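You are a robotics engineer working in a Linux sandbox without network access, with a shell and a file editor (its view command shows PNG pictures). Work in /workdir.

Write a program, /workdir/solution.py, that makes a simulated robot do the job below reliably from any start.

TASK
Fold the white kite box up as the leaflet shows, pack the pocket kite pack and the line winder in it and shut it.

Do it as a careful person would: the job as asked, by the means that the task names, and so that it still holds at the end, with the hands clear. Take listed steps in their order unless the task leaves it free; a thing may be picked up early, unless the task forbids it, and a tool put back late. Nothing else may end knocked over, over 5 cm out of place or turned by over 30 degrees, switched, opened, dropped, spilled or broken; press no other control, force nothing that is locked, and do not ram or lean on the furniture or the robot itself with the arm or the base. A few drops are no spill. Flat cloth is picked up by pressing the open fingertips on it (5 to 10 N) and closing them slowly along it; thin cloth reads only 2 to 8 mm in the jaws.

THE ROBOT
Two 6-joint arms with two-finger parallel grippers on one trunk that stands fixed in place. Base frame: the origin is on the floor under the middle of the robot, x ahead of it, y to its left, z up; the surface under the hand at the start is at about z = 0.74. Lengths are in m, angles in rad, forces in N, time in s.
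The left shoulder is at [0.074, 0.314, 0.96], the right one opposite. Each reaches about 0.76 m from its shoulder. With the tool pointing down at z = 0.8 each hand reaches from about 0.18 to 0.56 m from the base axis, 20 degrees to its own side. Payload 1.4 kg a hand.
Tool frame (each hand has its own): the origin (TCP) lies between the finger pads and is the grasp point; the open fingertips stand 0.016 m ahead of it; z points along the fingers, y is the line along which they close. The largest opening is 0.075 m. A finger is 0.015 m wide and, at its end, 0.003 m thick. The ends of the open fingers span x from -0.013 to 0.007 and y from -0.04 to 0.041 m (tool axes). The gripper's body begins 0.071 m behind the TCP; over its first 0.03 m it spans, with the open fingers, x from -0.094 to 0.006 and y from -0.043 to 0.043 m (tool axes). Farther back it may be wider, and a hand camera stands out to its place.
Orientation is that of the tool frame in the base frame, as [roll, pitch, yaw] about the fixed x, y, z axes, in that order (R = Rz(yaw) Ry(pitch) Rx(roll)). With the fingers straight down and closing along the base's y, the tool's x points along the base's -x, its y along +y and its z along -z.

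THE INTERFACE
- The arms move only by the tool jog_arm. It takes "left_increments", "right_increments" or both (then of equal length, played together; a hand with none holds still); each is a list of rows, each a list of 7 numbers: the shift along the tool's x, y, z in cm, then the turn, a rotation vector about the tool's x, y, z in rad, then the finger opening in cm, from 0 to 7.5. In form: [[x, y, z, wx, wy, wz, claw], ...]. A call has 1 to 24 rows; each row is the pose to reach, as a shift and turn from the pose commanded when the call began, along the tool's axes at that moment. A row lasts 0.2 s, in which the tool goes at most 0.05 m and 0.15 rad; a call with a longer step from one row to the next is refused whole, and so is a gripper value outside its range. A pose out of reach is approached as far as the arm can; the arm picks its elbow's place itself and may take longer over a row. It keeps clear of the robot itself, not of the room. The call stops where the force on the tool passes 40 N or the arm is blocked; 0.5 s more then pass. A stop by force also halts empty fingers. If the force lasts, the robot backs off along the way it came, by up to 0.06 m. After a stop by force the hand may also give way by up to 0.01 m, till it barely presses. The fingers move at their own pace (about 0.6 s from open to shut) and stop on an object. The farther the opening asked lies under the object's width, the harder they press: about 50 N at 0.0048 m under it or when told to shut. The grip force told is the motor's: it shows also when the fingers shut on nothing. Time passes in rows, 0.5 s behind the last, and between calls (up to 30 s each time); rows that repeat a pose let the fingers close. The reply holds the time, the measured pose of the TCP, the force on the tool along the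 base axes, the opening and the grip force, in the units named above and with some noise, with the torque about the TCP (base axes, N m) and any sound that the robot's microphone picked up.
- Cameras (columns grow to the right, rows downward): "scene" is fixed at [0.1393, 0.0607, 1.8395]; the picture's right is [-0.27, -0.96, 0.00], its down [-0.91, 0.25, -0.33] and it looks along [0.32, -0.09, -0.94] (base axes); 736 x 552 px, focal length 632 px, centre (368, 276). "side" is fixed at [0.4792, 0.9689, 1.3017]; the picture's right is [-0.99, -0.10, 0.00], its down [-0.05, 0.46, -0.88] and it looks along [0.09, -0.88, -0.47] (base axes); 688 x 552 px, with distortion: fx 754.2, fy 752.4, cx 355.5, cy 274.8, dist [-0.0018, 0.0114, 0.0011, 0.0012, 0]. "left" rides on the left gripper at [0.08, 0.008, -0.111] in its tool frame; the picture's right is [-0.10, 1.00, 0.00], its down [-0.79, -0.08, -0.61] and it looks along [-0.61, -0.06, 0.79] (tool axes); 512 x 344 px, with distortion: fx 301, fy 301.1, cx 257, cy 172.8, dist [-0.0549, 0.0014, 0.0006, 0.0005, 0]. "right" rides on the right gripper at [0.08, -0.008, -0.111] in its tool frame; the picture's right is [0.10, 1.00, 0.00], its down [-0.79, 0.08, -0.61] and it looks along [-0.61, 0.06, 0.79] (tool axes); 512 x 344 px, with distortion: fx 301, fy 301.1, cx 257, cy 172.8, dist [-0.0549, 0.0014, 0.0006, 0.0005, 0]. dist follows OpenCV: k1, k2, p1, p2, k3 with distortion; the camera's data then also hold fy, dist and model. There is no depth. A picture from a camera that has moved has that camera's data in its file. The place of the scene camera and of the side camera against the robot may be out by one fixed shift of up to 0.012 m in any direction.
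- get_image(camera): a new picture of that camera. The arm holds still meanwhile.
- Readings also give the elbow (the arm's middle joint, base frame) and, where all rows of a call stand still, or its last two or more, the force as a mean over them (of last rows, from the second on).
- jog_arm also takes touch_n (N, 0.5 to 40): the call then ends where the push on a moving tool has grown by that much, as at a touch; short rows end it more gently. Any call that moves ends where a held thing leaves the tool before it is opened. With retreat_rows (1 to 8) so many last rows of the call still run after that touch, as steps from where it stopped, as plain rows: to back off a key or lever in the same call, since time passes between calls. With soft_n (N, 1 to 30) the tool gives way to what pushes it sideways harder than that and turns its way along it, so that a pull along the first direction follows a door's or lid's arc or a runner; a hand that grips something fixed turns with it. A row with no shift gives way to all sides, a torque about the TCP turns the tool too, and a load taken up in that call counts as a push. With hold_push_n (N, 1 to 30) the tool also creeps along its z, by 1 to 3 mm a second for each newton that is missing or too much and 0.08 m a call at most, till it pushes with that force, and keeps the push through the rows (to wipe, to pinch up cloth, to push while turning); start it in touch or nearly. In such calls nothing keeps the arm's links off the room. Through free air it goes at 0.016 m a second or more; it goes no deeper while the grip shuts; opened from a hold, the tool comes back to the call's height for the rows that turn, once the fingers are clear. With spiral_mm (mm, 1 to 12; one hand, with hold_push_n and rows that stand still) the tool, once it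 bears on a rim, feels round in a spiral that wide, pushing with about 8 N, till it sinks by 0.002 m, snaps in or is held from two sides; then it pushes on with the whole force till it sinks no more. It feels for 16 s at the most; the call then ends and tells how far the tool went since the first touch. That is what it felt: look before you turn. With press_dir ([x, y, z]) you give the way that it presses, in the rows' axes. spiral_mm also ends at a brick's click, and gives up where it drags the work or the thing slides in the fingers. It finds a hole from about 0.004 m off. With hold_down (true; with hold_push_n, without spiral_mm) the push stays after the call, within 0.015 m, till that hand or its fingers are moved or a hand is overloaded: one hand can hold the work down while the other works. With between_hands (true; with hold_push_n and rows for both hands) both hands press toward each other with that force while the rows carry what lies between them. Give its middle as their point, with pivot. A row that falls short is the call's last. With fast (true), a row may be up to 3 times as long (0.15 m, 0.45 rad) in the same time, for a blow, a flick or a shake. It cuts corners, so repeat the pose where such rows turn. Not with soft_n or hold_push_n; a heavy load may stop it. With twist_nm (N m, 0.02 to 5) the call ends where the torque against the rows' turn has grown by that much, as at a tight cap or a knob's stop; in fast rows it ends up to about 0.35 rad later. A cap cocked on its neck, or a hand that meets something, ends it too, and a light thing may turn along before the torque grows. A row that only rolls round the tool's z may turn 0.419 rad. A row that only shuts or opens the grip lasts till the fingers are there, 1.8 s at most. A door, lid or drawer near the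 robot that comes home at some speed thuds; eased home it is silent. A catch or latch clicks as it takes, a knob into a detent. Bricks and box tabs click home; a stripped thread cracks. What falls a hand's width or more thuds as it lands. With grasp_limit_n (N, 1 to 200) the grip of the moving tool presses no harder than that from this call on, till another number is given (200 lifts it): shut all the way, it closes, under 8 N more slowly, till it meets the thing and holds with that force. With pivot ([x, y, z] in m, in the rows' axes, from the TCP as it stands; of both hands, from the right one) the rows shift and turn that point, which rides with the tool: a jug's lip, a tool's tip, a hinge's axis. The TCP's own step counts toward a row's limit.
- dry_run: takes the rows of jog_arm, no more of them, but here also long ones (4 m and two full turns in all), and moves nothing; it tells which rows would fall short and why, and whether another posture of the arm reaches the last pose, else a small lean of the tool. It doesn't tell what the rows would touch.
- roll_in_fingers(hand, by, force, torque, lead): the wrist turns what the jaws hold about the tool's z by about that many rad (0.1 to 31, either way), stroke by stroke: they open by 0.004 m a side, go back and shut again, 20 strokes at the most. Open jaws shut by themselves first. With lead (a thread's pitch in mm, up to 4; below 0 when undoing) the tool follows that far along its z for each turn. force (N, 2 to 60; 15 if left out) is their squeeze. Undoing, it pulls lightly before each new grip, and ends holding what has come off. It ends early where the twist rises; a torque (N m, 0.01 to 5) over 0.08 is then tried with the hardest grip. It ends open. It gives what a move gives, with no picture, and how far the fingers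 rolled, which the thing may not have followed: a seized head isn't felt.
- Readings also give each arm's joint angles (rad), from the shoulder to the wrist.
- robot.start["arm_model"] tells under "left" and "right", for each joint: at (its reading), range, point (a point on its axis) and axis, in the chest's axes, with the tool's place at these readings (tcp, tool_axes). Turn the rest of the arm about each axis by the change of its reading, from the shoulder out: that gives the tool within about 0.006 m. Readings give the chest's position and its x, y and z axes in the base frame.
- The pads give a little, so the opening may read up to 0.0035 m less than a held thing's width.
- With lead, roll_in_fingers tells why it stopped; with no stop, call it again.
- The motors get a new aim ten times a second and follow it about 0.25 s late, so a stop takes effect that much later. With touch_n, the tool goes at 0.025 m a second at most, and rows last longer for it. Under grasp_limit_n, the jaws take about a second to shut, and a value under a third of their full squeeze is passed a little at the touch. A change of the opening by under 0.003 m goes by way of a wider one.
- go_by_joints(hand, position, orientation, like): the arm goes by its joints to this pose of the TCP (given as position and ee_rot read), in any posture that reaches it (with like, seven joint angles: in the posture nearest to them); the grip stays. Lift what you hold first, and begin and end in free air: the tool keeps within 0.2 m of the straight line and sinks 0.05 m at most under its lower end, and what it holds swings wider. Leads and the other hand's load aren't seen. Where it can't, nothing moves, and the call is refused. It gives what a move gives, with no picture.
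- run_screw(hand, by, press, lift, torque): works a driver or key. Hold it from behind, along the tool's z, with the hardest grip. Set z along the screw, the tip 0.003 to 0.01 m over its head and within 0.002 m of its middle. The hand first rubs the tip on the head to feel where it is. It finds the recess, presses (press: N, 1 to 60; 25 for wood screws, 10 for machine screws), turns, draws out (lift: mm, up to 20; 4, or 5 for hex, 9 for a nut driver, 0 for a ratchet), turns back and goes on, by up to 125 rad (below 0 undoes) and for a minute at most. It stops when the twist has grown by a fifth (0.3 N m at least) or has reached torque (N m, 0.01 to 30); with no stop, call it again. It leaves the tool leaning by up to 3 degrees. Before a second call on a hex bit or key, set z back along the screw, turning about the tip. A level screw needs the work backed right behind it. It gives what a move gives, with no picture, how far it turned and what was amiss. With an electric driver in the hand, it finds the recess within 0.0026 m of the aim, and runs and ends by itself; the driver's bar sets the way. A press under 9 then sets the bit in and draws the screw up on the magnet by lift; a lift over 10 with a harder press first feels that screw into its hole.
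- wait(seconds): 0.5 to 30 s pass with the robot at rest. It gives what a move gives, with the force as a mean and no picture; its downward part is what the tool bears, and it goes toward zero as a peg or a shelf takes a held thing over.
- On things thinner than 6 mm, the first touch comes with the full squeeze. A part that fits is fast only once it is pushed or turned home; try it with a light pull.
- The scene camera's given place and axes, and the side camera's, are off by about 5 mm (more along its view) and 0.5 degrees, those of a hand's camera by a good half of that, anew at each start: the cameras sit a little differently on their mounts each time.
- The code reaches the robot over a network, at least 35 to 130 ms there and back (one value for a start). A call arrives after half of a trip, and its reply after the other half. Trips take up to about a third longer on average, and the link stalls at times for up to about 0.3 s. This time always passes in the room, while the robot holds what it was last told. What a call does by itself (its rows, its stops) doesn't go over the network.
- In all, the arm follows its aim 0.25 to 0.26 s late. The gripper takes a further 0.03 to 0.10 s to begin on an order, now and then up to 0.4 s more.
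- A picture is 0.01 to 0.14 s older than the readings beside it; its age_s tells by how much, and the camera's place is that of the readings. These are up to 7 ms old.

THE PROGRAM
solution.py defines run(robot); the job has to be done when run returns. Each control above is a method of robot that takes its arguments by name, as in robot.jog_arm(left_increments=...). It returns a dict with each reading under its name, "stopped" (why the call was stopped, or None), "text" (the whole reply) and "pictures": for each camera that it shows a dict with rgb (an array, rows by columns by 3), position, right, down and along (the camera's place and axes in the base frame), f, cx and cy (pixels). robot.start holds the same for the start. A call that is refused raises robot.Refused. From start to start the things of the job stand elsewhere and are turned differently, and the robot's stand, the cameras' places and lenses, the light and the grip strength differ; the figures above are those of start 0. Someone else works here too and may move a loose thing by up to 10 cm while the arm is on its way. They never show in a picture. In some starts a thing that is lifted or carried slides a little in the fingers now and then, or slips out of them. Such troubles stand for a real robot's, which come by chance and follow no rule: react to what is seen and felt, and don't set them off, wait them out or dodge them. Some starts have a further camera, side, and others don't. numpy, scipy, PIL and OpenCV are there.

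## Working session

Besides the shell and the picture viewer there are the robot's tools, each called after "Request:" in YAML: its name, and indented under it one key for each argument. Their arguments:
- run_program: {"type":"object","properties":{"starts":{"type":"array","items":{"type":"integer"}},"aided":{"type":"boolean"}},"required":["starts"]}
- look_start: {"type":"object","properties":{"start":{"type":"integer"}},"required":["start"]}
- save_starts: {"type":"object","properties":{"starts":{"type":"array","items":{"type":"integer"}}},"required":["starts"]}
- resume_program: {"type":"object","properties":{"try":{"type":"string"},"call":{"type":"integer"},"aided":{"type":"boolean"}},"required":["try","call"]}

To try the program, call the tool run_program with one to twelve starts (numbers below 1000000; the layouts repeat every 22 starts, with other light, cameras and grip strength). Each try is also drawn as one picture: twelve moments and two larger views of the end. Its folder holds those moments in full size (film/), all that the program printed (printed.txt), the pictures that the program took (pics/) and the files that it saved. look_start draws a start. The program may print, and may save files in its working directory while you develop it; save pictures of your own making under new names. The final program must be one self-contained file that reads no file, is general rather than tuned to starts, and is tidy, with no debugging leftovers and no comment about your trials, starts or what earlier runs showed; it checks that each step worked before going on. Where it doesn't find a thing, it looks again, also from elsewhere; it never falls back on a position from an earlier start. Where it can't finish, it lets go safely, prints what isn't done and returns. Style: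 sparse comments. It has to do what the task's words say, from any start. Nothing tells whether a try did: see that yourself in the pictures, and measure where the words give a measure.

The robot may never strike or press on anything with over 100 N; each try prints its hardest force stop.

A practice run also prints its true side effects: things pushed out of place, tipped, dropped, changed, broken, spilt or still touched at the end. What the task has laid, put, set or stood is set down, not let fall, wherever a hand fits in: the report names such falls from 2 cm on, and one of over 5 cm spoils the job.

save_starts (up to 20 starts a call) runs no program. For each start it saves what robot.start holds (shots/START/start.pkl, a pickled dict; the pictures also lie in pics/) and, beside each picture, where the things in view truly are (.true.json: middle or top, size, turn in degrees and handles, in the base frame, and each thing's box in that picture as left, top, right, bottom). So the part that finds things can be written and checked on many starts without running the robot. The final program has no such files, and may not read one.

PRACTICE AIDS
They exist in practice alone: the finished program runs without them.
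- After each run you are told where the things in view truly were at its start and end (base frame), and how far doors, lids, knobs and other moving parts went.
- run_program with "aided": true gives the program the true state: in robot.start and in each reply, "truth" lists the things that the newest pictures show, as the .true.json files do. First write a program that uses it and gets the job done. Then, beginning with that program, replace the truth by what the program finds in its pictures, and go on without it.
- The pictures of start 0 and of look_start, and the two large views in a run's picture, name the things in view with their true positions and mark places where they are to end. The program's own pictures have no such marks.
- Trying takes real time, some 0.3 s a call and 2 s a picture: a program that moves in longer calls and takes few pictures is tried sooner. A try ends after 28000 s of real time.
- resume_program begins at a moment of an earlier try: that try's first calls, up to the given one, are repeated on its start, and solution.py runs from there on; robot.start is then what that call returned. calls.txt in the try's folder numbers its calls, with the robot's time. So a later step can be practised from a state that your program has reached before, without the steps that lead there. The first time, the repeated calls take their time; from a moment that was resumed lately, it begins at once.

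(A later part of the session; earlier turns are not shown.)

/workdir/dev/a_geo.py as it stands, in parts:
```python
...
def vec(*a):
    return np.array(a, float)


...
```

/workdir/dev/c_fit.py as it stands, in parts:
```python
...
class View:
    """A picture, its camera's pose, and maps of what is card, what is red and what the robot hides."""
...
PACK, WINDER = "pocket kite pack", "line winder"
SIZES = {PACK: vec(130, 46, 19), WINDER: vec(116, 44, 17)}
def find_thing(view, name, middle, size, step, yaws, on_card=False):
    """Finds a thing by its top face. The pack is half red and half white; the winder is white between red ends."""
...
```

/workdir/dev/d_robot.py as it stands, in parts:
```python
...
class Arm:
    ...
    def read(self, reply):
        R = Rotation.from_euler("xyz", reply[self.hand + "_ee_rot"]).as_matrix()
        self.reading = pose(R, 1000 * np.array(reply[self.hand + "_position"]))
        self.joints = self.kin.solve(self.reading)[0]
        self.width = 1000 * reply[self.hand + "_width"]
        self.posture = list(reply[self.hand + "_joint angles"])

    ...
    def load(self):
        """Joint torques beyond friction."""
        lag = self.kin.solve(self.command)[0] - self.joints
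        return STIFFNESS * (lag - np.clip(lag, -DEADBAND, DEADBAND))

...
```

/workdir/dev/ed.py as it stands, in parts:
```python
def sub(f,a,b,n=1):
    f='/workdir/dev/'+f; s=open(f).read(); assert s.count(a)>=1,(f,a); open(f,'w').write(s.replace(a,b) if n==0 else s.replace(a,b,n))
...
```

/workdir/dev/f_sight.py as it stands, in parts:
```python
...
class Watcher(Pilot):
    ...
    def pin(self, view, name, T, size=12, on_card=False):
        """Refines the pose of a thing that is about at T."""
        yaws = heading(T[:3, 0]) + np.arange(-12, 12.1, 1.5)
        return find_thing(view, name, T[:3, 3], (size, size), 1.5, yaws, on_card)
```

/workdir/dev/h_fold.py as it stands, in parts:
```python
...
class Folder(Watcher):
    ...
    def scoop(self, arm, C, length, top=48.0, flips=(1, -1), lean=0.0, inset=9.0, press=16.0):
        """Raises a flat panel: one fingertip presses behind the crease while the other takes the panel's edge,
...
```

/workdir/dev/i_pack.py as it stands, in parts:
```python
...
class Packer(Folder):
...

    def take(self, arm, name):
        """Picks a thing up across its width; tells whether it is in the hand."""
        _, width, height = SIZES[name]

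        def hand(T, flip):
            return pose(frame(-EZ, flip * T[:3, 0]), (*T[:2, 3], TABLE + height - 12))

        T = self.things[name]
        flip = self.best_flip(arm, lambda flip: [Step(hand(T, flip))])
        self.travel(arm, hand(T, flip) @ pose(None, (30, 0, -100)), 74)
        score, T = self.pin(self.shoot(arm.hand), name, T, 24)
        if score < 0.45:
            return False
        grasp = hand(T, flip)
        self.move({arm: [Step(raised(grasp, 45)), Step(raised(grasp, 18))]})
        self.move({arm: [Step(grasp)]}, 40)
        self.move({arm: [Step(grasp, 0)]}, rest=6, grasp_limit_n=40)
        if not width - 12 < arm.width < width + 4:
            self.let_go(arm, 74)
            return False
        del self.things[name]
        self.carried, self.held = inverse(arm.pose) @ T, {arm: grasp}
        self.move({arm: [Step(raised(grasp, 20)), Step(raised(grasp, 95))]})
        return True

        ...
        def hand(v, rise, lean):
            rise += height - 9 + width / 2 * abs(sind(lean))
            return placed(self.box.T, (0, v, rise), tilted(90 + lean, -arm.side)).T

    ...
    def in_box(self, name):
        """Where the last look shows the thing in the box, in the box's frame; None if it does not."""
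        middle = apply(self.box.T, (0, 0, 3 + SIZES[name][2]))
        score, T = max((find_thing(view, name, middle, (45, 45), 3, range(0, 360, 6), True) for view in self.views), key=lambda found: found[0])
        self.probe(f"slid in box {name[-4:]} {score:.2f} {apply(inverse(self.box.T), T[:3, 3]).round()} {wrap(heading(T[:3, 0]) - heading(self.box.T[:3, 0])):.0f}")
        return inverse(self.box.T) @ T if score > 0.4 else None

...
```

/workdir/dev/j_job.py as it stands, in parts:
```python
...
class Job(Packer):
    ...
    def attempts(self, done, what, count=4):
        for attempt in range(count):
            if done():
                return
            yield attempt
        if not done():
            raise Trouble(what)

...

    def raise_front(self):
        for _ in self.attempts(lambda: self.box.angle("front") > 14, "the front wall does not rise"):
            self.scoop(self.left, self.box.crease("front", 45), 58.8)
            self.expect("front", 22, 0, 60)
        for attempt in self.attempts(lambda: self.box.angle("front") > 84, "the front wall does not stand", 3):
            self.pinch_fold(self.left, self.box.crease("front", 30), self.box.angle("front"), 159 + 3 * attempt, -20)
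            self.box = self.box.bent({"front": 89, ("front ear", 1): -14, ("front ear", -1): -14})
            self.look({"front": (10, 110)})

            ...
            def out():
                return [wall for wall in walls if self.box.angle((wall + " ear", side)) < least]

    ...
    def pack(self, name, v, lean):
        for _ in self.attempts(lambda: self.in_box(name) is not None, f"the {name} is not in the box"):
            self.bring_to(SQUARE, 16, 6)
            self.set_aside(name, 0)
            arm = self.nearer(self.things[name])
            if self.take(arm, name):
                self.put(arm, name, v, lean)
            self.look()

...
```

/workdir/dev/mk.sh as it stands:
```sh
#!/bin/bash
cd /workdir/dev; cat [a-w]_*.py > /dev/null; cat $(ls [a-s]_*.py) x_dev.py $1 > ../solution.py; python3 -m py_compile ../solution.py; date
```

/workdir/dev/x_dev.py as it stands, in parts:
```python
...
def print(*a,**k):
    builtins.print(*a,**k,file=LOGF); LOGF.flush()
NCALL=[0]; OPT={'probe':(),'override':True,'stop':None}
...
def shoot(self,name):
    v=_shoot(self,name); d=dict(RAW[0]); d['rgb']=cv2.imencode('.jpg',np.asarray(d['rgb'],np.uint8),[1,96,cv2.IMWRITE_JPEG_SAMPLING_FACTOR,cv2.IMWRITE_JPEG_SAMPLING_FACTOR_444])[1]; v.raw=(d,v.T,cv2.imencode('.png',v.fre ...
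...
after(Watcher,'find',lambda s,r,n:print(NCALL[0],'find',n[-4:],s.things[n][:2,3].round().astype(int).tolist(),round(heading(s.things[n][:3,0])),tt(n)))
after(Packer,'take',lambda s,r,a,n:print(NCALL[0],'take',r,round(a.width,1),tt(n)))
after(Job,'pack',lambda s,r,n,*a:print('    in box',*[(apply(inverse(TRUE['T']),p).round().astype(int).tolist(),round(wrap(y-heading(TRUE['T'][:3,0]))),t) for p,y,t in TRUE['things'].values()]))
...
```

```bash
cd /workdir && cat dev/c_fit.py; cat dev/sheet.py
```

```text
def sample(image, pixels):
    if not pixels.size:
        return np.zeros(pixels.shape[:-1], image.dtype)
    grid = pixels.reshape(len(pixels), -1, 2).astype(np.float32)
    return cv2.remap(image, grid, None, cv2.INTER_LINEAR).reshape(pixels.shape[:-1])


class View:
    """A picture, its camera's pose, and maps of what is card, what is red and what the robot hides."""

    def __init__(self, data):
        self.T = pose(frame(data["along"], data["right"]), 1000 * np.array(data["position"]))
        self.f = vec(data["f"], data.get("fy", data["f"]))
        self.centre = vec(data["cx"], data["cy"]) - 0.5
        self.dist = np.array(data.get("dist", np.zeros(5)), float)
        r, g, b = cv2.split(cv2.GaussianBlur(np.asarray(data["rgb"], np.float32), (0, 0), 0.6) + 6)
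        warm, cool = np.log(r / g), np.log(b / r)
        wood = (warm > 0.15) & (warm < 0.6) & (cool < -0.55) & (r > 60)
        if wood.sum() < 500:
            wood = cool <= np.percentile(cool, 5)
        lit = np.clip(4 * r / np.median(r[wood]) - 1.2, 0, 1)
        self.card = np.clip((cool - np.median(cool[wood]) - 0.45) / 0.2, -1, 1) * lit
        red = (r + b - 2 * g) / (r + g + b)
        self.red = np.clip((red - np.median(red[wood]) / 2 - 0.04) / 0.07, 0, 1) * lit
        self.blue = b + 14
        self.free = np.zeros(b.shape, np.float32)
        self.free[2:-2, 2:-2] = 1

    def pixels(self, local):
        """Pixels of points given in the camera's own frame."""
        xy = np.clip(local[..., :2] / np.maximum(local[..., 2:], 1.0), -8, 8)
        k1, k2, p1, p2, k3 = self.dist
        x, y = xy[..., 0], xy[..., 1]
        r2 = np.minimum(x * x + y * y, 2.0)
        gain = 1 + r2 * (k1 + r2 * (k2 + r2 * k3))
        out = np.stack([x * gain + 2 * p1 * x * y + p2 * (r2 + 2 * x * x),
                        y * gain + p1 * (r2 + 2 * y * y) + 2 * p2 * x * y], -1)
        return out * self.f + self.centre

    def project(self, points):
        return self.pixels(apply(inverse(self.T), points))

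    def hide(self, points, border=0):
        local = apply(inverse(self.T), points)
        if (local[:, 2] > 15).sum() > 2:
            hull = cv2.convexHull(self.pixels(local[local[:, 2] > 15]).astype(np.int32))
            cv2.fillConvexPoly(self.free, hull, 0)
            cv2.polylines(self.free, [hull], True, 0, 2 * border + 1)

    def from_above(self, maps, middle, size, step):
        """Maps resampled on a level grid round a point; also gives the grid."""
        xs, ys = (np.arange(-s, s + 1e-6, step) for s in size)
        grid = middle + np.stack([*np.meshgrid(xs, ys, indexing="ij"), np.zeros((len(xs), len(ys)))], -1)
        pixels = self.project(grid)
        return [sample(m * self.free, pixels) for m in maps], grid

    def edges(self, poses, chosen=slice(None)):
        """Edges that run from light card to dark: rim index, point, direction to the dark, and whether on the outline."""
        index, eye = np.arange(len(RIM_PANEL))[chosen], self.T[:3, 3]
        T = np.array(poses)[RIM_PANEL[index]]
        point, out = (np.einsum("nij,nj->ni", T[:, :3, :3], a[index]) for a in (RIM_POINT, RIM_NORMAL))
        point += T[:, :3, 3]
        depth = np.linalg.norm(eye - point, axis=1, keepdims=True)
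        face, cut = (((eye - point) * a).sum(1, keepdims=True) / depth for a in (T[:, :3, 2], out))
        front = np.sign(face) * T[:, :3, 2]
        away = (out * np.abs(face) - front * cut) / np.hypot(face, cut)
        pixel = depth / self.f[0]
        inner, outer = first_hit(poses, eye, np.vstack([point - (1 + pixel) * away, point + (2 + 2 * pixel) * away])).reshape(2, -1)
        seen = np.minimum(inner, outer) > 1 - (5 + 3 * pixel[:, 0]) / depth[:, 0] / np.maximum(np.abs(face[:, 0]), 0.25)
        dark = (RIM_ACROSS[index] < 0) & (cut[:, 0] > 0.4) & ~RIM_SLOT[index]
        near = seen & np.isfinite(inner) & (np.isinf(outer) | dark | (RIM_SLOT[index] & (np.abs(face[:, 0]) > 0.6)))
        far = seen & dark & np.isfinite(outer)
        return (np.r_[index[near], index[far]], np.vstack([(point + HALF * front)[near], (point - HALF * front)[far]]),
                np.vstack([away[near], -away[far]]), np.r_[(np.isinf(outer) & ~RIM_SLOT[index])[near], np.zeros(far.sum(), bool)])

    def drops(self, points, away, reach):
        """How sharply the blue falls along each direction, by offset in pixels; also the pixels to a mm."""
        pixels = self.project(points)
        direction = self.project(points + away) - pixels
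        scale = np.linalg.norm(direction, axis=1) + 1e-6
        offsets = np.arange(-reach - 1, reach + 1.01, 0.5)
        line = pixels[:, None] + offsets[:, None] * (direction / scale[:, None])[:, None]
        blue = sample(self.blue, line) + 1
        drop = (blue[:, :-4] - blue[:, 4:]) / np.maximum(blue[:, :-4], blue[:, 4:])
        usable = (sample(self.free, line) > 0.99).all(1) & (apply(inverse(self.T), points)[:, 2] > 40)
        return offsets[2:-2], drop, scale, usable

    def matches(self, poses, reach, chosen):
        """Edges found in the picture: rim index, response to a twist (pixels), offset (pixels), share found."""
        index, points, away, _ = self.edges(poses, chosen)
        offsets, drop, scale, usable = self.drops(points, away, reach)
        rows = np.arange(len(index))
        best = np.clip((np.minimum(drop, 0.3 + 0.2 * drop) * (1 - 0.4 * (offsets / reach) ** 2)).argmax(1), 1, len(offsets) - 2)
        before, peak, after = (drop[rows, best + k] for k in (-1, 0, 1))
        offset = offsets[best] + np.clip(0.25 * (after - before) / np.maximum(2 * peak - before - after, 1e-3), -0.5, 0.5)
        found = usable & (peak > 0.12)
        twist = np.hstack([np.cross(points, away), away]) * scale[:, None]
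        return index[found], twist[found], offset[found], index[usable]


def twist_of(point, axis):
    """Twist of a turn by one degree."""
    return np.radians(np.r_[axis, np.cross(point, axis)])


def shifted(T, x):
    """T moved by three turns (degrees) and three shifts in its own frame."""
    return T @ pose(rotvec(np.radians(x[:3])), x[3:])


def own_twists(T):
    return np.array([twist_of(T[:3, 3], a) for a in T[:3, :3].T] + [np.r_[0, 0, 0, a] for a in T[:3, :3].T]).T


def fit(views, box, slack, camera_slack, reaches, chosen=slice(None)):
    """Fits the box and the cameras to the pictures' edges. slack gives the spread of what may change: "turn" and
    "shift" of the box, creases by name. Returns the box, the matrix of certainty and the edges that agree."""
    names = [name for name in slack if name in PANELS]
    spread = np.r_[slack.get("turn", 1e-3), [slack.get("shift", 1e-3)] * 2, [slack[n] for n in names],
                   np.tile(np.repeat(camera_slack, 3), len(views))]
    x, first, homes, count = np.zeros(len(spread)), box, [view.T for view in views], 3 + len(names)
    for reach in reaches:
        poses = box.poses()
        twists = np.column_stack([own_twists(box.T)[:, 2:5]] + [twist_of(C[:3, 3], C[:3, 0]) for C in map(box.crease, names)])
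        rows, offsets, used, tried = [], [], [], []
        for k, view in enumerate(views):
            index, twist, offset, usable = view.matches(poses, reach, chosen)
            J = np.zeros((len(index), len(x)))
            J[:, :count] = twist @ twists * np.array([RIM_MOVED[n][index] for n in ["base"] * 3 + names]).T
            J[:, count + 6 * k:count + 6 * k + 6] = -twist @ own_twists(view.T)
            for store, value in zip((rows, offsets, used, tried), (J, offset, index, usable)):
                store.append(value)
        J, offset, step = np.vstack(rows), np.concatenate(offsets), np.zeros(len(x))
        for tolerance in reach / 5 * vec(3, 2, 1, 1):
            weight = 0.5 / (1 + ((offset - J @ step) / tolerance) ** 2) ** 2 / max(1, reach / 4) ** 2
            certainty = J.T @ (weight[:, None] * J) + np.diag(spread ** -2)
            step = np.linalg.solve(certainty, J.T @ (weight * offset) - x / spread ** 2)
        x += step
        box = Box(shifted(first.T, np.r_[0, 0, x[:3], 0]), first.bent({n: first.angle(n) + d for n, d in zip(names, x[3:])}).angles)
        for view, home, move in zip(views, homes, x[count:].reshape(-1, 6)):
            view.T = shifted(home, move)
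    agree = np.concatenate(used)[np.abs(offset - J @ step) < 1.3]
    return box, certainty, [np.bincount(RIM_PANEL[a], minlength=len(NAMES)) for a in (agree, np.concatenate(tried))]


def aim_camera(view, box):
    """Finds the camera's pose from the flat blank. Returns how certain it is, or None."""
    index, points, away, keep = view.edges(box.poses())
    keep &= np.arange(len(index)) % 2 == 0
    gap = np.linalg.norm(points[keep] - view.T[:3, 3], axis=1, keepdims=True) / 70
    card = cv2.GaussianBlur(view.card * view.free, (0, 0), 2)
    turns = Rotation.from_rotvec(np.radians(list(product(np.arange(-10, 10.1), np.arange(-10, 10.1), (-6, -3, 0, 3, 6))))).as_matrix()
    inner, outer = (sample(card, view.pixels(apply(inverse(view.T), points[keep] + s * gap * away[keep]) @ turns)).sum(1) for s in (-1, 1))
    view.T = view.T @ pose(turns[(inner - outer).argmax()])
    _, certainty, (agree, tried) = fit([view], box, {}, (20, 50), (14, 10, 6, 4, 3, 3))
    return certainty[3:, 3:] if agree.sum() > max(80, 0.55 * tried.sum()) else None


def search(view, box, shift, spin, chosen=slice(None)):
    """Slides and turns the box till its outline parts card from wood best."""
    _, points, away, outline = view.edges(box.poses(), chosen)
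    step = max(4.0, shift / 12)
    stride = max(1, outline.sum() // 120)
    points, away = points[outline][::stride], away[outline][::stride]
    card = cv2.GaussianBlur(view.card * view.free, (0, 0), step / 4)
    shifts = np.array([(x, y, 0) for x, y in product(np.arange(-shift, shift + 0.1, step), repeat=2)])
    best = (-np.inf, box)
    for angle in np.arange(-spin, spin + 0.1, step / 2):
        T = about(box.T[:3, 3], EZ, angle)
        inner, outer = (sample(card, view.project(apply(T, points + s * step * away) + shifts[:, None])).sum(1) for s in (-1, 1))
        score = (inner - outer) * (1 - 0.1 * np.linalg.norm(shifts, axis=1) / shift - 0.1 * abs(angle) / spin)
        if score.max() > best[0]:
            best = (score.max(), Box(pose(None, shifts[score.argmax()]) @ T @ box.T, box.angles))
    return best[1]


def support(views, box, chosen):
    """How clearly the pictures show these edges where the box would have them."""
    poses, total = box.poses(), 0.0
    for view in views:
        _, points, away, outline = view.edges(poses, chosen)
        _, drop, scale, usable = view.drops(points, away, 2)
        inner, outer = (sample(view.card, view.project(points + s * away / scale[:, None])) for s in (-3, 4))
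        colour = np.minimum(inner, 0) - 0.5 * outline * np.maximum(outer, 0)
        total += (usable * (np.minimum(drop.max(1), 0.35) / 0.35 - 0.4 + 0.6 * colour)).sum()
    return total


def scan(views, box, name, low, high, shown):
    """The angle of one crease that the pictures bear out best."""
    C = inverse(box.crease(name))
    lever = max(np.linalg.norm(apply(C @ T, np.c_[o, np.zeros(len(o))])[:, 1:], axis=1).max()
                for n, T, o in zip(NAMES, box.poses(), OUTLINES) if n in carried(name))
    angles = np.arange(low, high, np.clip(260 / lever, 1.5, 4))
    scores = [support(views, box.bent({name: a}), RIM_MOVED[name] & shown) - 0.03 * abs(a - box.angle(name)) for a in angles]
    return box.bent({name: angles[np.argmax(scores)]})


def track(views, box, ranges, latched, shift=24, spin=8):
    """Follows the box after a stroke; ranges names the creases that it has worked, with the angles they may have."""
    ears = [(part, side) for part in ("front ear", "back ear") for side in latched]
    fixed = ears + [name for side in latched for name in carried(("outer", side))]
    shown = ~np.isin(RIM_PANEL, [NAMES.index(name) for name in ears]) & ~(RIM_SLOT & np.isin(np.sign(RIM_POINT[:, 0]), list(latched)))
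    steady = shown & ~np.any([RIM_MOVED[name] for name in ranges] + [~shown], 0)
    for span in sorted({(shift, spin), (24, 8)}, reverse=True):
        box = search(views[0], box, *span)
    loose = {name: 5 for name in NAMES[1:] if abs(box.angle(name)) > 3 and name not in fixed}
    if box.angle("back") > 40:
        loose.setdefault("lid", 1.5)
    box = fit(views, box, {"turn": 3, "shift": 6, **{n: 6 for n in ("front", "back", "lid") if abs(box.angle(n)) > 3 and n not in ranges}},
              (0.03, 0.2), (8, 5), steady)[0]
    for name, (low, high) in ranges.items():
        box = scan(views, box, name, low, high, shown)
    slack = {"turn": 2, "shift": 4, **loose, **{name: 4 for name in ranges}}
    box, _, (agree, tried) = fit(views, box, slack, (0.1, 0.6), (6, 4, 3, 3), shown)
    return box, agree.sum() / (tried.sum() + 20)


def lid_gap(view, box):
    """Height of the dark wedge that a camera at the side sees between the rim and the front of the lid."""
    side = np.sign(apply(inverse(box.T), view.T[:3, 3])[0])

    def blue(us, vs, zs):
        return sample(view.blue, view.project(apply(box.T, cuboid(us, vs, zs)))).reshape(len(us) * len(vs), -1)

    lid = np.percentile(blue(np.linspace(-60, 60, 9), np.linspace(-30, 40, 7), (62,)), 70)
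    return (np.median(blue((82 * side,), np.arange(-48, -30, 2), np.arange(59, 77)), 0) < 0.72 * lid).sum()


def match_shape(maps, grid, paint, radius, yaws):
    """Place and turn at which the weights that paint gives for (u, v) fit the maps best, and how well (1 = fully)."""
    step = grid[1, 0, 0] - grid[0, 0, 0]
    count = int(radius / step)
    x, y = np.meshgrid(*[step * np.arange(-count, count + 1)] * 2, indexing="ij")
    best = (-np.inf, None)
    for yaw in yaws:
        weights = paint(x * cosd(yaw) + y * sind(yaw), y * cosd(yaw) - x * sind(yaw), yaw)
        parts = [cv2.matchTemplate(m, w.astype(np.float32), cv2.TM_CCORR) for m, w in zip(maps, weights)]
        score = 0.6 * np.min(parts, 0) + 0.4 * np.mean(parts, 0)
        i, j = np.unravel_index(score.argmax(), score.shape)
        if score[i, j] > best[0]:
            best = (score[i, j], pose(turn(EZ, yaw), grid[i + count, j + count]))
    return best


def find_blank(view):
    shape = np.zeros((600, 600), np.uint8)
    for outline in OUTLINES:
        cv2.fillPoly(shape, [np.round(outline + (300, 220)).astype(np.int32)], 1)
    core, halo = (f(shape, np.ones((37, 37), np.uint8)) for f in (cv2.erode, cv2.dilate))
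    bands = ((shape - core) / (shape - core).sum() - (halo - shape) / (halo - shape).sum()).astype(np.float32) * 25 / 2
    maps, grid = view.from_above([view.card], vec(480, 50, TABLE + 3), (500, 750), 5)
    score, T = match_shape(maps, grid, lambda u, v, _: [sample(bands, np.stack([u + 300, v + 300], -1))], 280, range(0, 360, 5))
    return Box(T @ pose(None, (0, -80, -3))) if score > 0.4 else None


PACK, WINDER = "pocket kite pack", "line winder"
SIZES = {PACK: vec(130, 46, 19), WINDER: vec(116, 44, 17)}


def find_thing(view, name, middle, size, step, yaws, on_card=False):
    """Finds a thing by its top face. The pack is half red and half white; the winder is white between red ends."""
    length, width, height = SIZES[name] / 2
    eye = view.T[:3, 3] - middle
    flank = 2 * height * eye / (eye[2] + 2 * height)

    def paint(u, v, yaw):
        def patch(low, high, half, at=(0, 0)):
            inward = np.minimum(np.minimum(u - at[0] - low, high - u + at[0]), half - np.abs(v - at[1]))
            return np.clip(inward / step + 0.5, 0, 1)

        def outline(border):
            foot = turn(EZ, -yaw) @ flank
            return np.max([patch(-length - border, length + border, width + border, s * foot) for s in (0, 0.5, 1)], 0)

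        if name == PACK:
            parts = patch(-length, 0, width), patch(0, length / 2, width), patch(length / 2, length, width)
        else:
            parts = patch(-44, 44, 18.5), patch(-length, -46, width), patch(46, length, width)
        ring = outline(9) - outline(0)
        return [part / part.sum() - ring / ring.sum() * (k > 0 or not on_card) for k, part in enumerate(parts)]

    maps = np.maximum(view.card, 0) * (1 - view.red), view.red, view.red
    maps, grid = view.from_above(maps, middle, np.add(size, 90), step)
    return match_shape(maps, grid, paint, 90, yaws)
import sys,glob,cv2,numpy as np,os
# usage: sheet.py RUN pattern [cols] [width] [crop l t r b]
run=sys.argv[1]
if run=='last': run=sorted(glob.glob('/workdir/runs/*'),key=lambda p:int(os.path.basename(p).split('_')[0]))[-1]
else: run=sorted(glob.glob('/workdir/runs/'+(run if '_' in run else run.zfill(3)+'_*')))[0]
fs=[]
for pat in sys.argv[2].split(','): fs+=glob.glob(f'{run}/pics/{pat}.png')
fs=sorted(set(fs),key=lambda f:int(os.path.basename(f).split('_')[0]))
cols=int(sys.argv[3]) if len(sys.argv)>3 else 3
W=int(sys.argv[4]) if len(sys.argv)>4 else 512
crop=list(map(int,sys.argv[5:9]))
ims=[]
for f in fs:
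    im=cv2.imread(f)
    if crop and ('scene' in f or 'side' in f): im=im[crop[1]:crop[3],crop[0]:crop[2]]
    im=cv2.resize(im,(W,int(W*im.shape[0]/im.shape[1])),interpolation=cv2.INTER_AREA if W<im.shape[1] else cv2.INTER_CUBIC)
    cv2.putText(im,os.path.basename(f)[:-4],(4,16),0,.55,(0,0,255),2); ims.append(im)
H=max(i.shape[0] for i in ims)
ims=[np.pad(i,((0,H-i.shape[0]),(0,0),(0,0))) for i in ims]
while len(ims)%cols: ims.append(ims[0]*0)
cv2.imwrite('/workdir/v/a.png',np.vstack([np.hstack(ims[i:i+cols]) for i in range(0,len(ims),cols)]))
print(run,len(fs))
```

```bash
cd /workdir && python3 dev/sheet.py 081_start101 '587_scene,589_right,592_scene,594_right' 2 600
```

```text
/workdir/runs/081_start101 4
```

View /workdir/v/a.png

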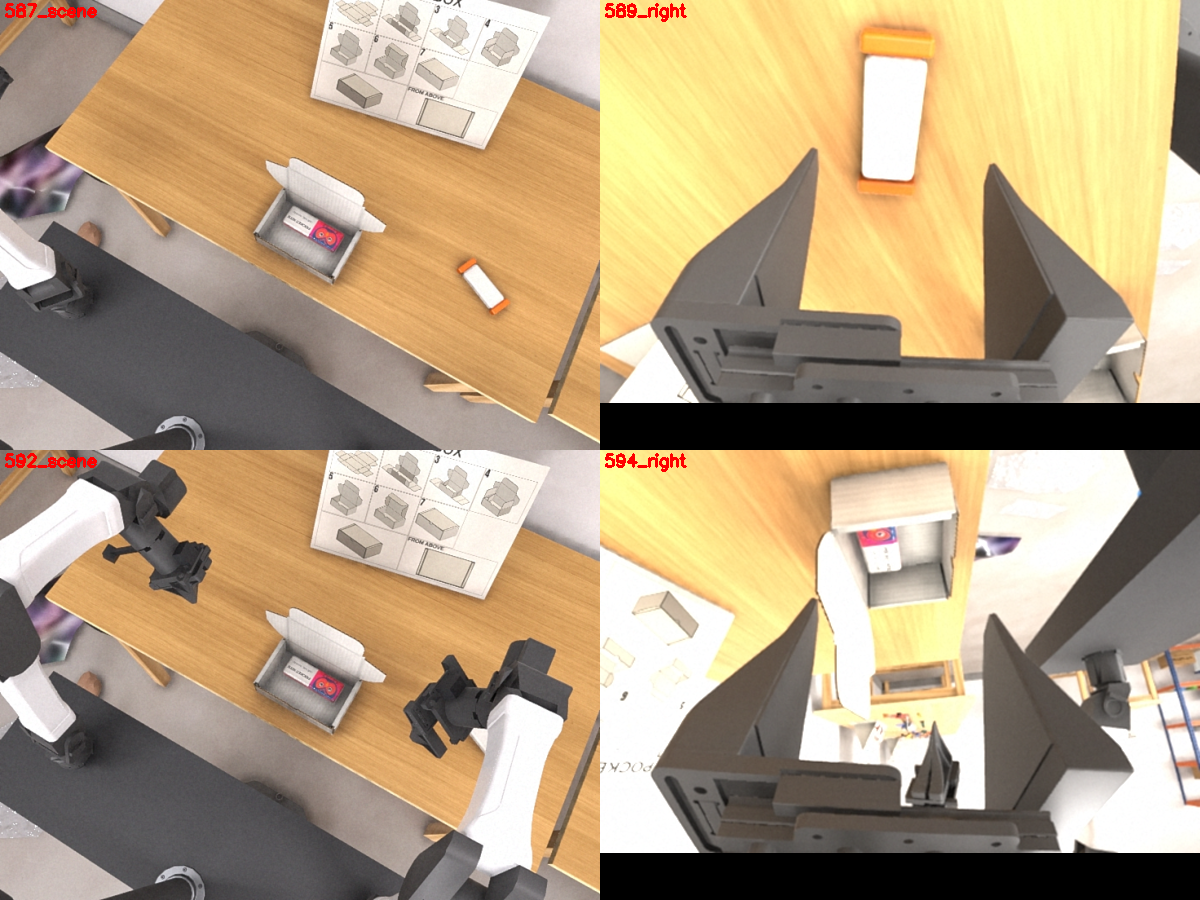

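```bash
cd /workdir && cat dev/t_lib.py; head -5 runs/081_start101/calls.txt | cut -c1-200; grep -n get_image runs/081_start101/calls.txt | tail -8 | cut -c1-160; cat dev/t_find.py; ls runs | wc -l; du -sh runs; cat runs/081_start101/pics/589_right.json | head -c 600
```

```text
import pickle,sys,glob
for f in sorted(glob.glob('/workdir/dev/[a-s]_*.py')): exec(open(f).read())
np.set_printoptions(precision=2,suppress=True,linewidth=170)
st=pickle.load(open('/workdir/shots/11/start.pkl','rb'))
class Fake: start=st
ARM={h:Arm(st,h) for h in HANDS}
L,R=ARM['left'],ARM['right']
def marg(arm,T): return arm.kin.solve(T@inverse(TIP))[1]
def why(arm,T):
    q,m=arm.kin.solve(T@inverse(TIP)); return np.degrees(q).round(),round(m,2)
def box(x,y,yaw,**k): return Box(pose(turn(EZ,yaw),(x,y,740)),k)
def skin(width=0):
    """points on the gripper, fingertip frame"""
    pts=[]
    prof=[(0,-7,8,3),(-35,-30,9,7.5),(-72,-58,9,24),(-91,-94,9,24)]
    for z in np.arange(0,-92,-7.):
        x0,x1,t=[np.interp(-z,[-p[0] for p in prof],[p[i] for p in prof]) for i in (1,2,3)]
        for x in np.linspace(x0,x1,4):
            for s in (1,-1): pts+=[(x,s*(width/2+t),z),(x,s*width/2,z)]
    pts+=[(x,y,z) for x in np.linspace(-94,7,6) for y in np.linspace(-45,45,5) for z in (-86,-115)]
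    pts+=[(-44+34*cosd(a),34*sind(a),z) for a in range(0,360,45) for z in (-140,-170,-200,-230)]
    pts+=[(88+x,y,-132+z) for x in (-22,22) for y in (-25,25) for z in (-22,22)]+[(x,0,-140) for x in (10,35,60)]
    return np.array(pts)
def gap(b,T,pts):
    P=apply(T,pts); return min(b.distance(P).min(),P[:,2].min()-740)
1 0.8 s go_by_joints
2 3.6 s jog_arm
3 4.4 s go_by_joints
4 5.8 s jog_arm
5 5.8 s get_image
545:545 1095.5 s get_image
548:548 1102.8 s get_image
549:549 1102.9 s get_image
550:550 1103.0 s get_image
551:551 1103.7 s get_image
552:552 1103.8 s get_image
555:555 1105.4 s get_image
556:556 1105.5 s get_image
exec(open('/workdir/dev/t_lib.py').read())
import json,time
for n in range(22):
    s=pickle.load(open(f'/workdir/shots/{n}/start.pkl','rb'))
    t=json.load(open(glob.glob(f'/workdir/shots/{n}/**/*scene.true.json',recursive=True)[0])); t=t if isinstance(t,list) else t['things']; d={x['name']:x for x in t}
    t0=time.process_time(); v=View(s['pictures']['scene']); b=find_blank(v); out=[n]
    e=lambda T,x,m=360: (np.round(T[:2,3]-1000*np.array(x['centre'][:2])).astype(int).tolist(),round((heading(T[:3,0])-x['yaw']+m/2)%m-m/2,1))
    if b:
        b,c,(ag,tr)=fit([v],b,{'turn':5,'shift':20},(.01,.1),(8,5,3,3)); out+=[e(b.T,d['white kite box']),ag.sum(),tr.sum()]
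    t1=time.process_time()
    for name in SIZES:
        sc,T=find_thing(v,name,vec(500,0,740+SIZES[name][2]),(230,700),4,range(0,360 if name==PACK else 180,8)); out+=[round(sc,2),e(T,d[name],180) if name in d else None]
    print(*out)
168
6.8G	runs
{"position": [0.4456, -0.4611, 0.9664], "right": [-0.9268, 0.3752, -0.0186], "down": [0.2772, 0.7166, 0.6401], "along": [0.2535, 0.5881, -0.768], "f": 301.0, "cx": 257.0, "cy": 172.8, "fy": 301.1, "dist": [-0.0549, 0.0014, 0.0006, 0.0005, 0], "model": "radial", "age_s": 0.042}
```

```bash
cd /workdir && cat > dev/t_red.py <<'E'
exec(open('/workdir/dev/t_lib.py').read())
import json,re,os
from multiprocessing import Pool
def cases():
    for d in sorted(glob.glob('/workdir/runs/0[78][0-9]_start*')):
        if not os.path.exists(d+'/log.txt'): continue
        L=open(d+'/log.txt').read().split('\n'); found={}
        for l in L:
            m=re.match(r'\d+ find (pack|nder) \[(-?\d+), (-?\d+)\] (-?\d+)',l)
            if m: found[m[1]]=tuple(map(float,m.groups()[1:]))
        for f in sorted(glob.glob(d+'/pics/*_left.json')+glob.glob(d+'/pics/*_right.json')):
            if int(os.path.basename(f).split('_')[0])<300: continue
            j=json.load(open(f)); p=1000*np.array(j['position']); a=np.array(j['along'])
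            if abs(a[2]+.78)<.08 and 950<p[2]<985 and abs(p[1])>200:
                hit=p+a*(p[2]-757)/-a[2]
                for k,v in found.items():
                    if np.hypot(hit[0]-v[0],hit[1]-v[1])<90: yield f,j,k,v
def one(c):
    f,j,k,v=c; j['rgb']=cv2.imread(f[:-5]+'.png')[...,::-1]; name=PACK if k=='pack' else WINDER; out=[]
    base=j['rgb'].astype(float)
    for gain in (0.6,1,1.25):
        j['rgb']=np.clip(base*gain,0,255)
        view=View(j); s,T=find_thing(view,name,vec(v[0],v[1],740+SIZES[name][2]),(40,40),1.5,v[2]+np.arange(-12,12.1,3))
        out.append((s,T[:2,3]))
    return f.split('/')[-3],k,[round(float(s),2) for s,_ in out],[round(float(np.linalg.norm(p-out[1][1])),1) for _,p in out],np.median(base[:150],(0,1)).round()
C={}
for c in cases(): C.setdefault((c[0].split('/')[-3].split('_')[1],c[2]),c)
cv2.setNumThreads(1)
R=Pool(4).map(one,list(C.values()))
for k in ('pack','nder'):
    r=[x for x in R if x[1]==k]; print(k,len(r),'pct',np.percentile([x[2] for x in r],(0,10,50),axis=0).T)
    for x in sorted(r,key=lambda x:min(x[2]))[:6]: print('  ',*x)
E
nproc; time python3 dev/t_red.py
```

```text
2
pack 42 pct [[0.8  0.83 0.85]
 [0.81 0.83 0.85]
 [0.81 0.83 0.85]]
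   074_start32 pack [0.8, 0.81, 0.81] [0.0, 0.0, 0.0] [157. 114.  68.]
   076_start43 pack [0.82, 0.82, 0.81] [0.0, 0.0, 0.0] [184. 139.  86.]
   073_start25 pack [0.82, 0.85, 0.86] [1.5, 0.0, 0.0] [164. 118.  72.]
   076_start27 pack [0.83, 0.82, 0.82] [0.0, 0.0, 0.0] [171. 125.  73.]
   070_start10 pack [0.84, 0.84, 0.83] [0.0, 0.0, 1.5] [179. 132.  76.]
   073_start0 pack [0.83, 0.83, 0.83] [0.0, 0.0, 0.0] [163. 112.  63.]
nder 38 pct [[0.05 0.75 0.88]
 [0.05 0.76 0.89]
 [0.05 0.46 0.8 ]]
   070_start20 nder [0.05, 0.05, 0.05] [0.0, 0.0, 0.0] [120. 129. 101.]
   081_start101 nder [0.18, 0.19, 0.15] [0.0, 0.0, 0.0] [255. 234. 143.]
   070_start16 nder [0.76, 0.78, 0.34] [0.0, 0.0, 5.4] [202. 145.  83.]
   073_start18 nder [0.87, 0.89, 0.45] [0.0, 0.0, 1.5] [187. 148.  97.]
   074_start36 nder [0.79, 0.8, 0.46] [0.0, 0.0, 3.4] [183. 135.  77.]
   074_start23 nder [0.79, 0.81, 0.66] [0.0, 0.0, 2.1] [181. 142.  84.]
real	0m10.209s
user	0m17.781s
sys	0m0.452s
```

```bash
cd /workdir && cat > /tmp/p.py <<'E'
exec(open('/workdir/dev/ed.py').read())
sub('c_fit.py','''        self.card = np.clip((cool - np.median(cool[wood]) - 0.45) / 0.2, -1, 1) * lit
        red = (r + b - 2 * g) / (r + g + b)
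        self.red = np.clip((red - np.median(red[wood]) / 2 - 0.04) / 0.07, 0, 1) * lit
''','''        cool -= np.median(cool[wood])
        self.card = np.clip((cool - 0.45) / 0.2, -1, 1) * lit
        red = (r + b - 2 * g) / (r + g + b)
        glaring = (r > 245) * (-cool - 0.2) / 0.25
        self.red = np.clip(np.maximum((red - np.median(red[wood]) / 2 - 0.04) / 0.07, glaring), 0, 1) * lit
''')
E
cat dev/ed.py; python3 /tmp/p.py; sed -i 's/(0.6,1,1.25)/(0.6,1,1.25,1.5)/' dev/t_red.py; python3 dev/t_red.py
```

```text
def sub(f,a,b,n=1):
    f='/workdir/dev/'+f; s=open(f).read(); assert s.count(a)>=1,(f,a); open(f,'w').write(s.replace(a,b) if n==0 else s.replace(a,b,n))
def fn(f,name,text):
    """replace method/function `name` (or insert before it if text starts with +)"""
    import re
    f='/workdir/dev/'+f; s=open(f).read(); m=re.search(r'^( *)def '+name+r'\(',s,re.M); a=m.start(); ind=len(m.group(1))
    e=re.search(r'\n\n+(?= {0,%d}\S)'%ind,s[a:]); b=a+e.start() if e else len(s.rstrip('\n'))
    if text.startswith('+'): s=s[:a]+text[1:].strip('\n')+'\n\n'+('\n' if ind==0 else '')+s[a:]
    elif text=='': s=s[:a]+s[b:].lstrip('\n')
    else: s=s[:a]+text.strip('\n')+s[b:]
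    open(f,'w').write(s)
pack 42 pct [[0.8  0.83 0.85]
 [0.81 0.83 0.85]
 [0.81 0.83 0.85]
 [0.79 0.83 0.84]]
   074_start32 pack [0.8, 0.81, 0.81, 0.79] [0.0, 0.0, 0.0, 0.0] [157. 114.  68.]
   076_start27 pack [0.83, 0.82, 0.82, 0.81] [0.0, 0.0, 0.0, 0.0] [171. 125.  73.]
   070_start10 pack [0.84, 0.84, 0.83, 0.82] [0.0, 0.0, 1.5, 1.5] [179. 132.  76.]
   073_start0 pack [0.83, 0.83, 0.83, 0.82] [0.0, 0.0, 0.0, 0.0] [163. 112.  63.]
   073_start25 pack [0.82, 0.85, 0.86, 0.85] [1.5, 0.0, 0.0, 0.0] [164. 118.  72.]
   076_start43 pack [0.82, 0.82, 0.82, 0.83] [0.0, 0.0, 0.0, 0.0] [184. 139.  86.]
nder 38 pct [[0.05 0.75 0.88]
 [0.05 0.76 0.9 ]
 [0.05 0.76 0.9 ]
 [0.05 0.75 0.86]]
   070_start20 nder [0.05, 0.05, 0.05, 0.05] [0.0, 0.0, 0.0, 0.0] [120. 129. 101.]
   081_start101 nder [0.18, 0.74, 0.31, 0.2] [4.2, 0.0, 1.5, 3.4] [255. 234. 143.]
   076_start38 nder [0.7, 0.71, 0.71, 0.71] [0.0, 0.0, 1.5, 0.0] [172. 133.  82.]
   070_start16 nder [0.76, 0.81, 0.77, 0.72] [2.1, 0.0, 2.1, 0.0] [202. 145.  83.]
   073_start0 nder [0.75, 0.76, 0.76, 0.76] [3.4, 0.0, 0.0, 1.5] [151. 103.  56.]
   076_start56 nder [0.75, 0.76, 0.76, 0.77] [0.0, 0.0, 0.0, 0.0] [154. 116.  71.]
```

```bash
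cd /workdir && cat > /tmp/p.py <<'E'
exec(open('/workdir/dev/ed.py').read())
sub('i_pack.py','''    def take(self, arm, name):
        """Picks a thing up across its width; tells whether it is in the hand."""''','''    def take(self, arm, name, dazzled):
        """Picks a thing up across its width; tells whether it is in the hand. If the hand's camera may be dazzled,
        the place just seen from above will do."""''')
sub('i_pack.py','''        score, T = self.pin(self.shoot(arm.hand), name, T, 24)
        if score < 0.45:
            return False
''','''        score, closer = self.pin(self.shoot(arm.hand), name, T, 24)
        if score > 0.45:
            T = closer
        elif not dazzled:
            return False
''')
sub('j_job.py','for _ in self.attempts(lambda: self.in_box(name)','for attempt in self.attempts(lambda: self.in_box(name)')
sub('j_job.py','self.take(arm, name)','self.take(arm, name, attempt > 1)')
sub('x_dev.py',"lambda s,r,a,n:print(NCALL[0],'take'","lambda s,r,a,n,*_:print(NCALL[0],'take'")
E
python3 /tmp/p.py; for s in 100 111; do echo == $s; awk '/state1 /{p=1} p' runs/081_start$s/log.txt | head -12 | cut -c1-170; done; grep -h "raise_front" runs/081_start*/log.txt runs/076_start*/log.txt | cut -c1-110 | awk '{printf "%s | ", $0; if (NR%2==0) print ""}' | sed -E 's/raise_front //g; s/ B[0-9]+ q[0-9.]+//g' | head -40; grep -c "scoop.*40 N\|scoop.*stopped" runs/0[78]*/log.txt | grep -v ":0"
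```

```text
== 100
== state1 at call 111: find and place the blank (cpu 15)
  NOTE 120 scoop:1129 stopped in row 9 (left hand): the force on the tool passed its limit at 40 N (the readings are from after the 
130 raise_front [434, 83] 162 e[-7, 10]+0 front=17 F17 B0 q0.91
  NOTE 134 pinch_fold:1150 stopped in row 17 (left hand): the held thing left the tool; the commanded pose is now the measured one
146 raise_front [421, 35] 162 e[-7, 11]+0 front=21 fe+=0(-3) F22 B0 q0.92
TROUBLE 146 Trouble('a stroke is out of reach') ['raise_front:1710', 'pinch_fold:1145', 'best_flip:1105', 'pick:1101']
155 carry_out [421, 35] 162 e[-7, 11]+0  F21 B0 q0.92
TROUBLE 155 Trouble('a stroke is out of reach') ['raise_front:1710', 'pinch_fold:1145', 'best_flip:1105', 'pick:1101']
FAILED 159 Trouble('a stroke is out of reach') ['carry_out:1880', 'raise_front:1710', 'pinch_fold:1145', 'best_flip:1105', 'pick:1101']
    [421, 35] 162 
== 111
== state1 at call 104: find and place the blank (cpu 15)
  NOTE 113 scoop:1129 stopped in row 8 (left hand): the force on the tool passed its limit at 40 N (the readings are from after the 
123 raise_front [435, 82] 158 e[1, 1]-0 front=15 F15 B0 q0.91
133 raise_front [424, 52] 159 e[0, 1]+0 fe+=0(-3) F14 B0 q0.90
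143 raise_front [413, 21] 162 e[0, 1]-0 fe+=0(-3) F13 B0 q0.88
TROUBLE 143 Trouble('a stroke is out of reach') ['raise_front:1710', 'pinch_fold:1145', 'best_flip:1105', 'pick:1101']
152 carry_out [413, 21] 162 e[0, 1]-0 fe+=0(-3) F13 B0 q0.88
out of reach left -0.02
out of reach left -0.01
169 raise_front [414, 22] 161 e[0, 2]+1 front=33 fe+=0(-3) F32 B0 q0.89
TROUBLE 169 Trouble('a stroke is out of reach') ['raise_front:1710', 'pinch_fold:1145', 'best_flip:1105', 'pick:1101']
FAILED 173 Trouble('a stroke is out of reach') ['carry_out:1880', 'raise_front:1710', 'pinch_fold:1145', 'best_flip:1105', 'pick:1101']
130 [434, 83] 162 e[-7, 10]+0 front=17 F17 | 146 [421, 35] 162 e[-7, 11]+0 front=21 fe+=0(-3) F22 | 
TROUBLE 146 Trouble('a stroke is out of reach') ['raise_front:1710', 'pinch_fold:1145', 'best_flip:1105', 'pic | TROUBLE 155 Trouble('a stroke is out of reach') ['raise_front:1710', 'pinch_fold:1145', 'best_flip:1105', 'pic | 
FAILED 159 Trouble('a stroke is out of reach') ['carry_out:1880', 'raise_front:1710', 'pinch_fold:1145', 'best | 129 [439, 87] 158 e[0, -4]-0 front=29 F29 | 
142 [446, 91] 158 e[-1, -4]-0 front=87 fe+=-13 fe-=-13 F87 | 143 [418, 91] 163 e[2, 0]+0 front=28 F28 | 
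156 [425, 94] 163 e[2, -1]+1 front=87 fe+=-13 fe-=-13 F87 | 128 [430, 89] 158 e[1, 0]+0 front=30 F29 | 
141 [435, 91] 158 e[0, 0]+0 front=87 fe+=-12 fe-=-12 F87 | 162 [423, 89] 158 e[4, 1]-0 front=32 F31 | 
175 [429, 92] 158 e[3, 1]-0 front=87 fe+=-13 fe-=-13 F87 | 148 [431, 97] 164 e[-4, -5]-0 front=25 F25 | 
161 [438, 99] 164 e[-4, -5]-0 front=87 fe+=-13 fe-=-13 F87 | 136 [425, 86] 164 e[-8, 5]-0 front=28 F28 | 
149 [431, 90] 164 e[-8, 5]-0 front=87 fe+=-13 fe-=-13 F88 | 141 [434, 88] 162 e[-8, 2]+1 front=28 F27 | 
154 [441, 94] 163 e[-8, 3]-0 front=87 fe+=-12 fe-=-12 F87 | 113 [433, 88] 159 e[-3, -3]+0 front=29 F28 | 
126 [440, 93] 159 e[-3, -2]-0 front=87 fe+=-12 fe-=-12 F86 | 160 [428, 85] 156 e[0, 2]+0 front=27 F27 | 
173 [434, 84] 156 e[-1, 2]+1 front=87 fe+=-13 fe-=-13 F87 | 120 [450, 93] 160 e[-10, -1]+0 front=28 F27 | 
133 [454, 97] 160 e[-10, -2]+0 front=87 fe+=-12 fe-=-12 F87 | 123 [435, 82] 158 e[1, 1]-0 front=15 F15 | 
133 [424, 52] 159 e[0, 1]+0 fe+=0(-3) F14 | 143 [413, 21] 162 e[0, 1]-0 fe+=0(-3) F13 | 
TROUBLE 143 Trouble('a stroke is out of reach') ['raise_front:1710', 'pinch_fold:1145', 'best_flip:1105', 'pic | 169 [414, 22] 161 e[0, 2]+1 front=33 fe+=0(-3) F32 | 
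TROUBLE 169 Trouble('a stroke is out of reach') ['raise_front:1710', 'pinch_fold:1145', 'best_flip:1105', 'pic | FAILED 173 Trouble('a stroke is out of reach') ['carry_out:1880', 'raise_front:1710', 'pinch_fold:1145', 'best | 
116 [444, 88] 160 e[-7, 2]+0 front=28 F27 | 129 [449, 90] 160 e[-7, 2]+0 front=87 fe+=-13 fe-=-13 F87 | 
140 [430, 83] 158 e[-3, 6]-0 front=25 F25 | 153 [439, 88] 159 e[-3, 6]+0 front=86 fe+=-11 fe-=-11 F87 | 
125 [424, 78] 161 e[3, 3]-0 front=28 F27 | 138 [430, 81] 161 e[2, 2]+0 front=87 fe+=-12 fe-=-12 F86 | 
158 [422, 89] 158 e[3, 1]+0 front=26 F26 | 171 [428, 91] 159 e[3, 1]-0 front=87 fe+=-13 fe-=-13 F87 | 
150 [432, 89] 163 e[-2, 0]+0 front=29 F28 | 163 [437, 90] 163 e[-1, 0]-0 front=87 fe+=-13 fe-=-13 F87 | 
137 [426, 91] 163 e[-4, -1]+0 front=28 F28 | 150 [430, 94] 163 e[-4, 0]-0 front=87 fe+=-13 fe-=-13 F87 | 
141 [429, 88] 164 e[-5, 3]+0 front=26 F26 | 154 [435, 92] 165 e[-5, 3]-0 front=87 fe+=-13 fe-=-13 F87 | 
112 [430, 90] 160 e[-1, -4]-0 front=29 F28 | 125 [434, 92] 159 e[-2, -4]+0 front=87 fe+=-12 fe-=-12 F86 | 
156 [433, 88] 156 e[-1, 1]-0 front=27 F27 | 169 [438, 92] 156 e[-1, 1]-0 front=87 fe+=-12 fe-=-12 F87 | 
124 [437, 86] 161 e[-9, 3]+0 front=28 F28 | 137 [444, 88] 161 e[-9, 2]-0 front=87 fe+=-12 fe-=-12 F87 | 
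146 [426, 80] 163 e[-3, 0]-0 front=10 F10 | 165 [426, 80] 163 e[-3, 0]-1 front=32 F32 | 
178 [428, 81] 162 e[-2, 0]-0 front=87 fe+=-13 fe-=-13 F87 | 131 [432, 86] 162 e[-3, 7]-0 front=31 F31 | 
144 [436, 87] 162 e[-4, 8]-0 front=87 fe+=-13 fe-=-13 F88 | runs/070_start10/log.txt:1
runs/070_start14/log.txt:1
runs/070_start15/log.txt:2
runs/070_start16/log.txt:1
runs/070_start17/log.txt:1
runs/070_start18/log.txt:1
runs/070_start20/log.txt:2
runs/071_start21/log.txt:1
runs/071_start5/log.txt:1
runs/073_start8/log.txt:1
runs/074_start23/log.txt:1
runs/074_start29/log.txt:1
runs/074_start32/log.txt:1
runs/074_start34/log.txt:1
runs/074_start36/log.txt:1
runs/076_start46/log.txt:1
runs/076_start47/log.txt:2
runs/081_start100/log.txt:1
runs/081_start111/log.txt:1
```

```bash
cd /workdir && ls runs/081_start100 | tr '\n' ' '; sed -n 1127,1130p solution.py | cut -c1-140; grep -h "NOTE.*scoop" runs/076*/log.txt runs/081*/log.txt | cut -c1-90 | awk '{print $3,$4,$5,$6,$7,$8}' | sort | uniq -c; sed -n 118,126p runs/081_start100/calls.txt; grep -h "NOTE" runs/081*/log.txt | grep -E " [lr][0-9]+" | awk '{print $3}' | sort | uniq -c; grep -h "NOTE.*40 N" runs/081*/log.txt runs/076*/log.txt | awk '{print $3}' | sort | uniq -c
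```

```text
calls.txt film film.png log.txt looks.pkl pics printed.txt solution.py start.pkl state1.pkl             held = span > length - 14
            if held:
                self.move({arm: [step(flip, a, span - a / 12, 0, back - a / 16) for a in np.linspace(0, angle, 4)[1:]]})
                held = arm.width > min(span, length) - 10
      1 scoop:1125 stopped in row 5 (left
      1 scoop:1125 stopped in row 7 (left
      1 scoop:1129 stopped in row 7 (left
      1 scoop:1129 stopped in row 8 (left
      1 scoop:1129 stopped in row 9 (left
118 247.4 s jog_arm
119 249.5 s jog_arm
120 251.7 s jog_arm
121 255.4 s wait
122 256.6 s jog_arm
123 258.3 s jog_arm
124 259.1 s go_by_joints
125 263.6 s jog_arm
126 264.5 s go_by_joints
      1 latch:1368
      2 scoop:1125
      3 scoop:1129
```

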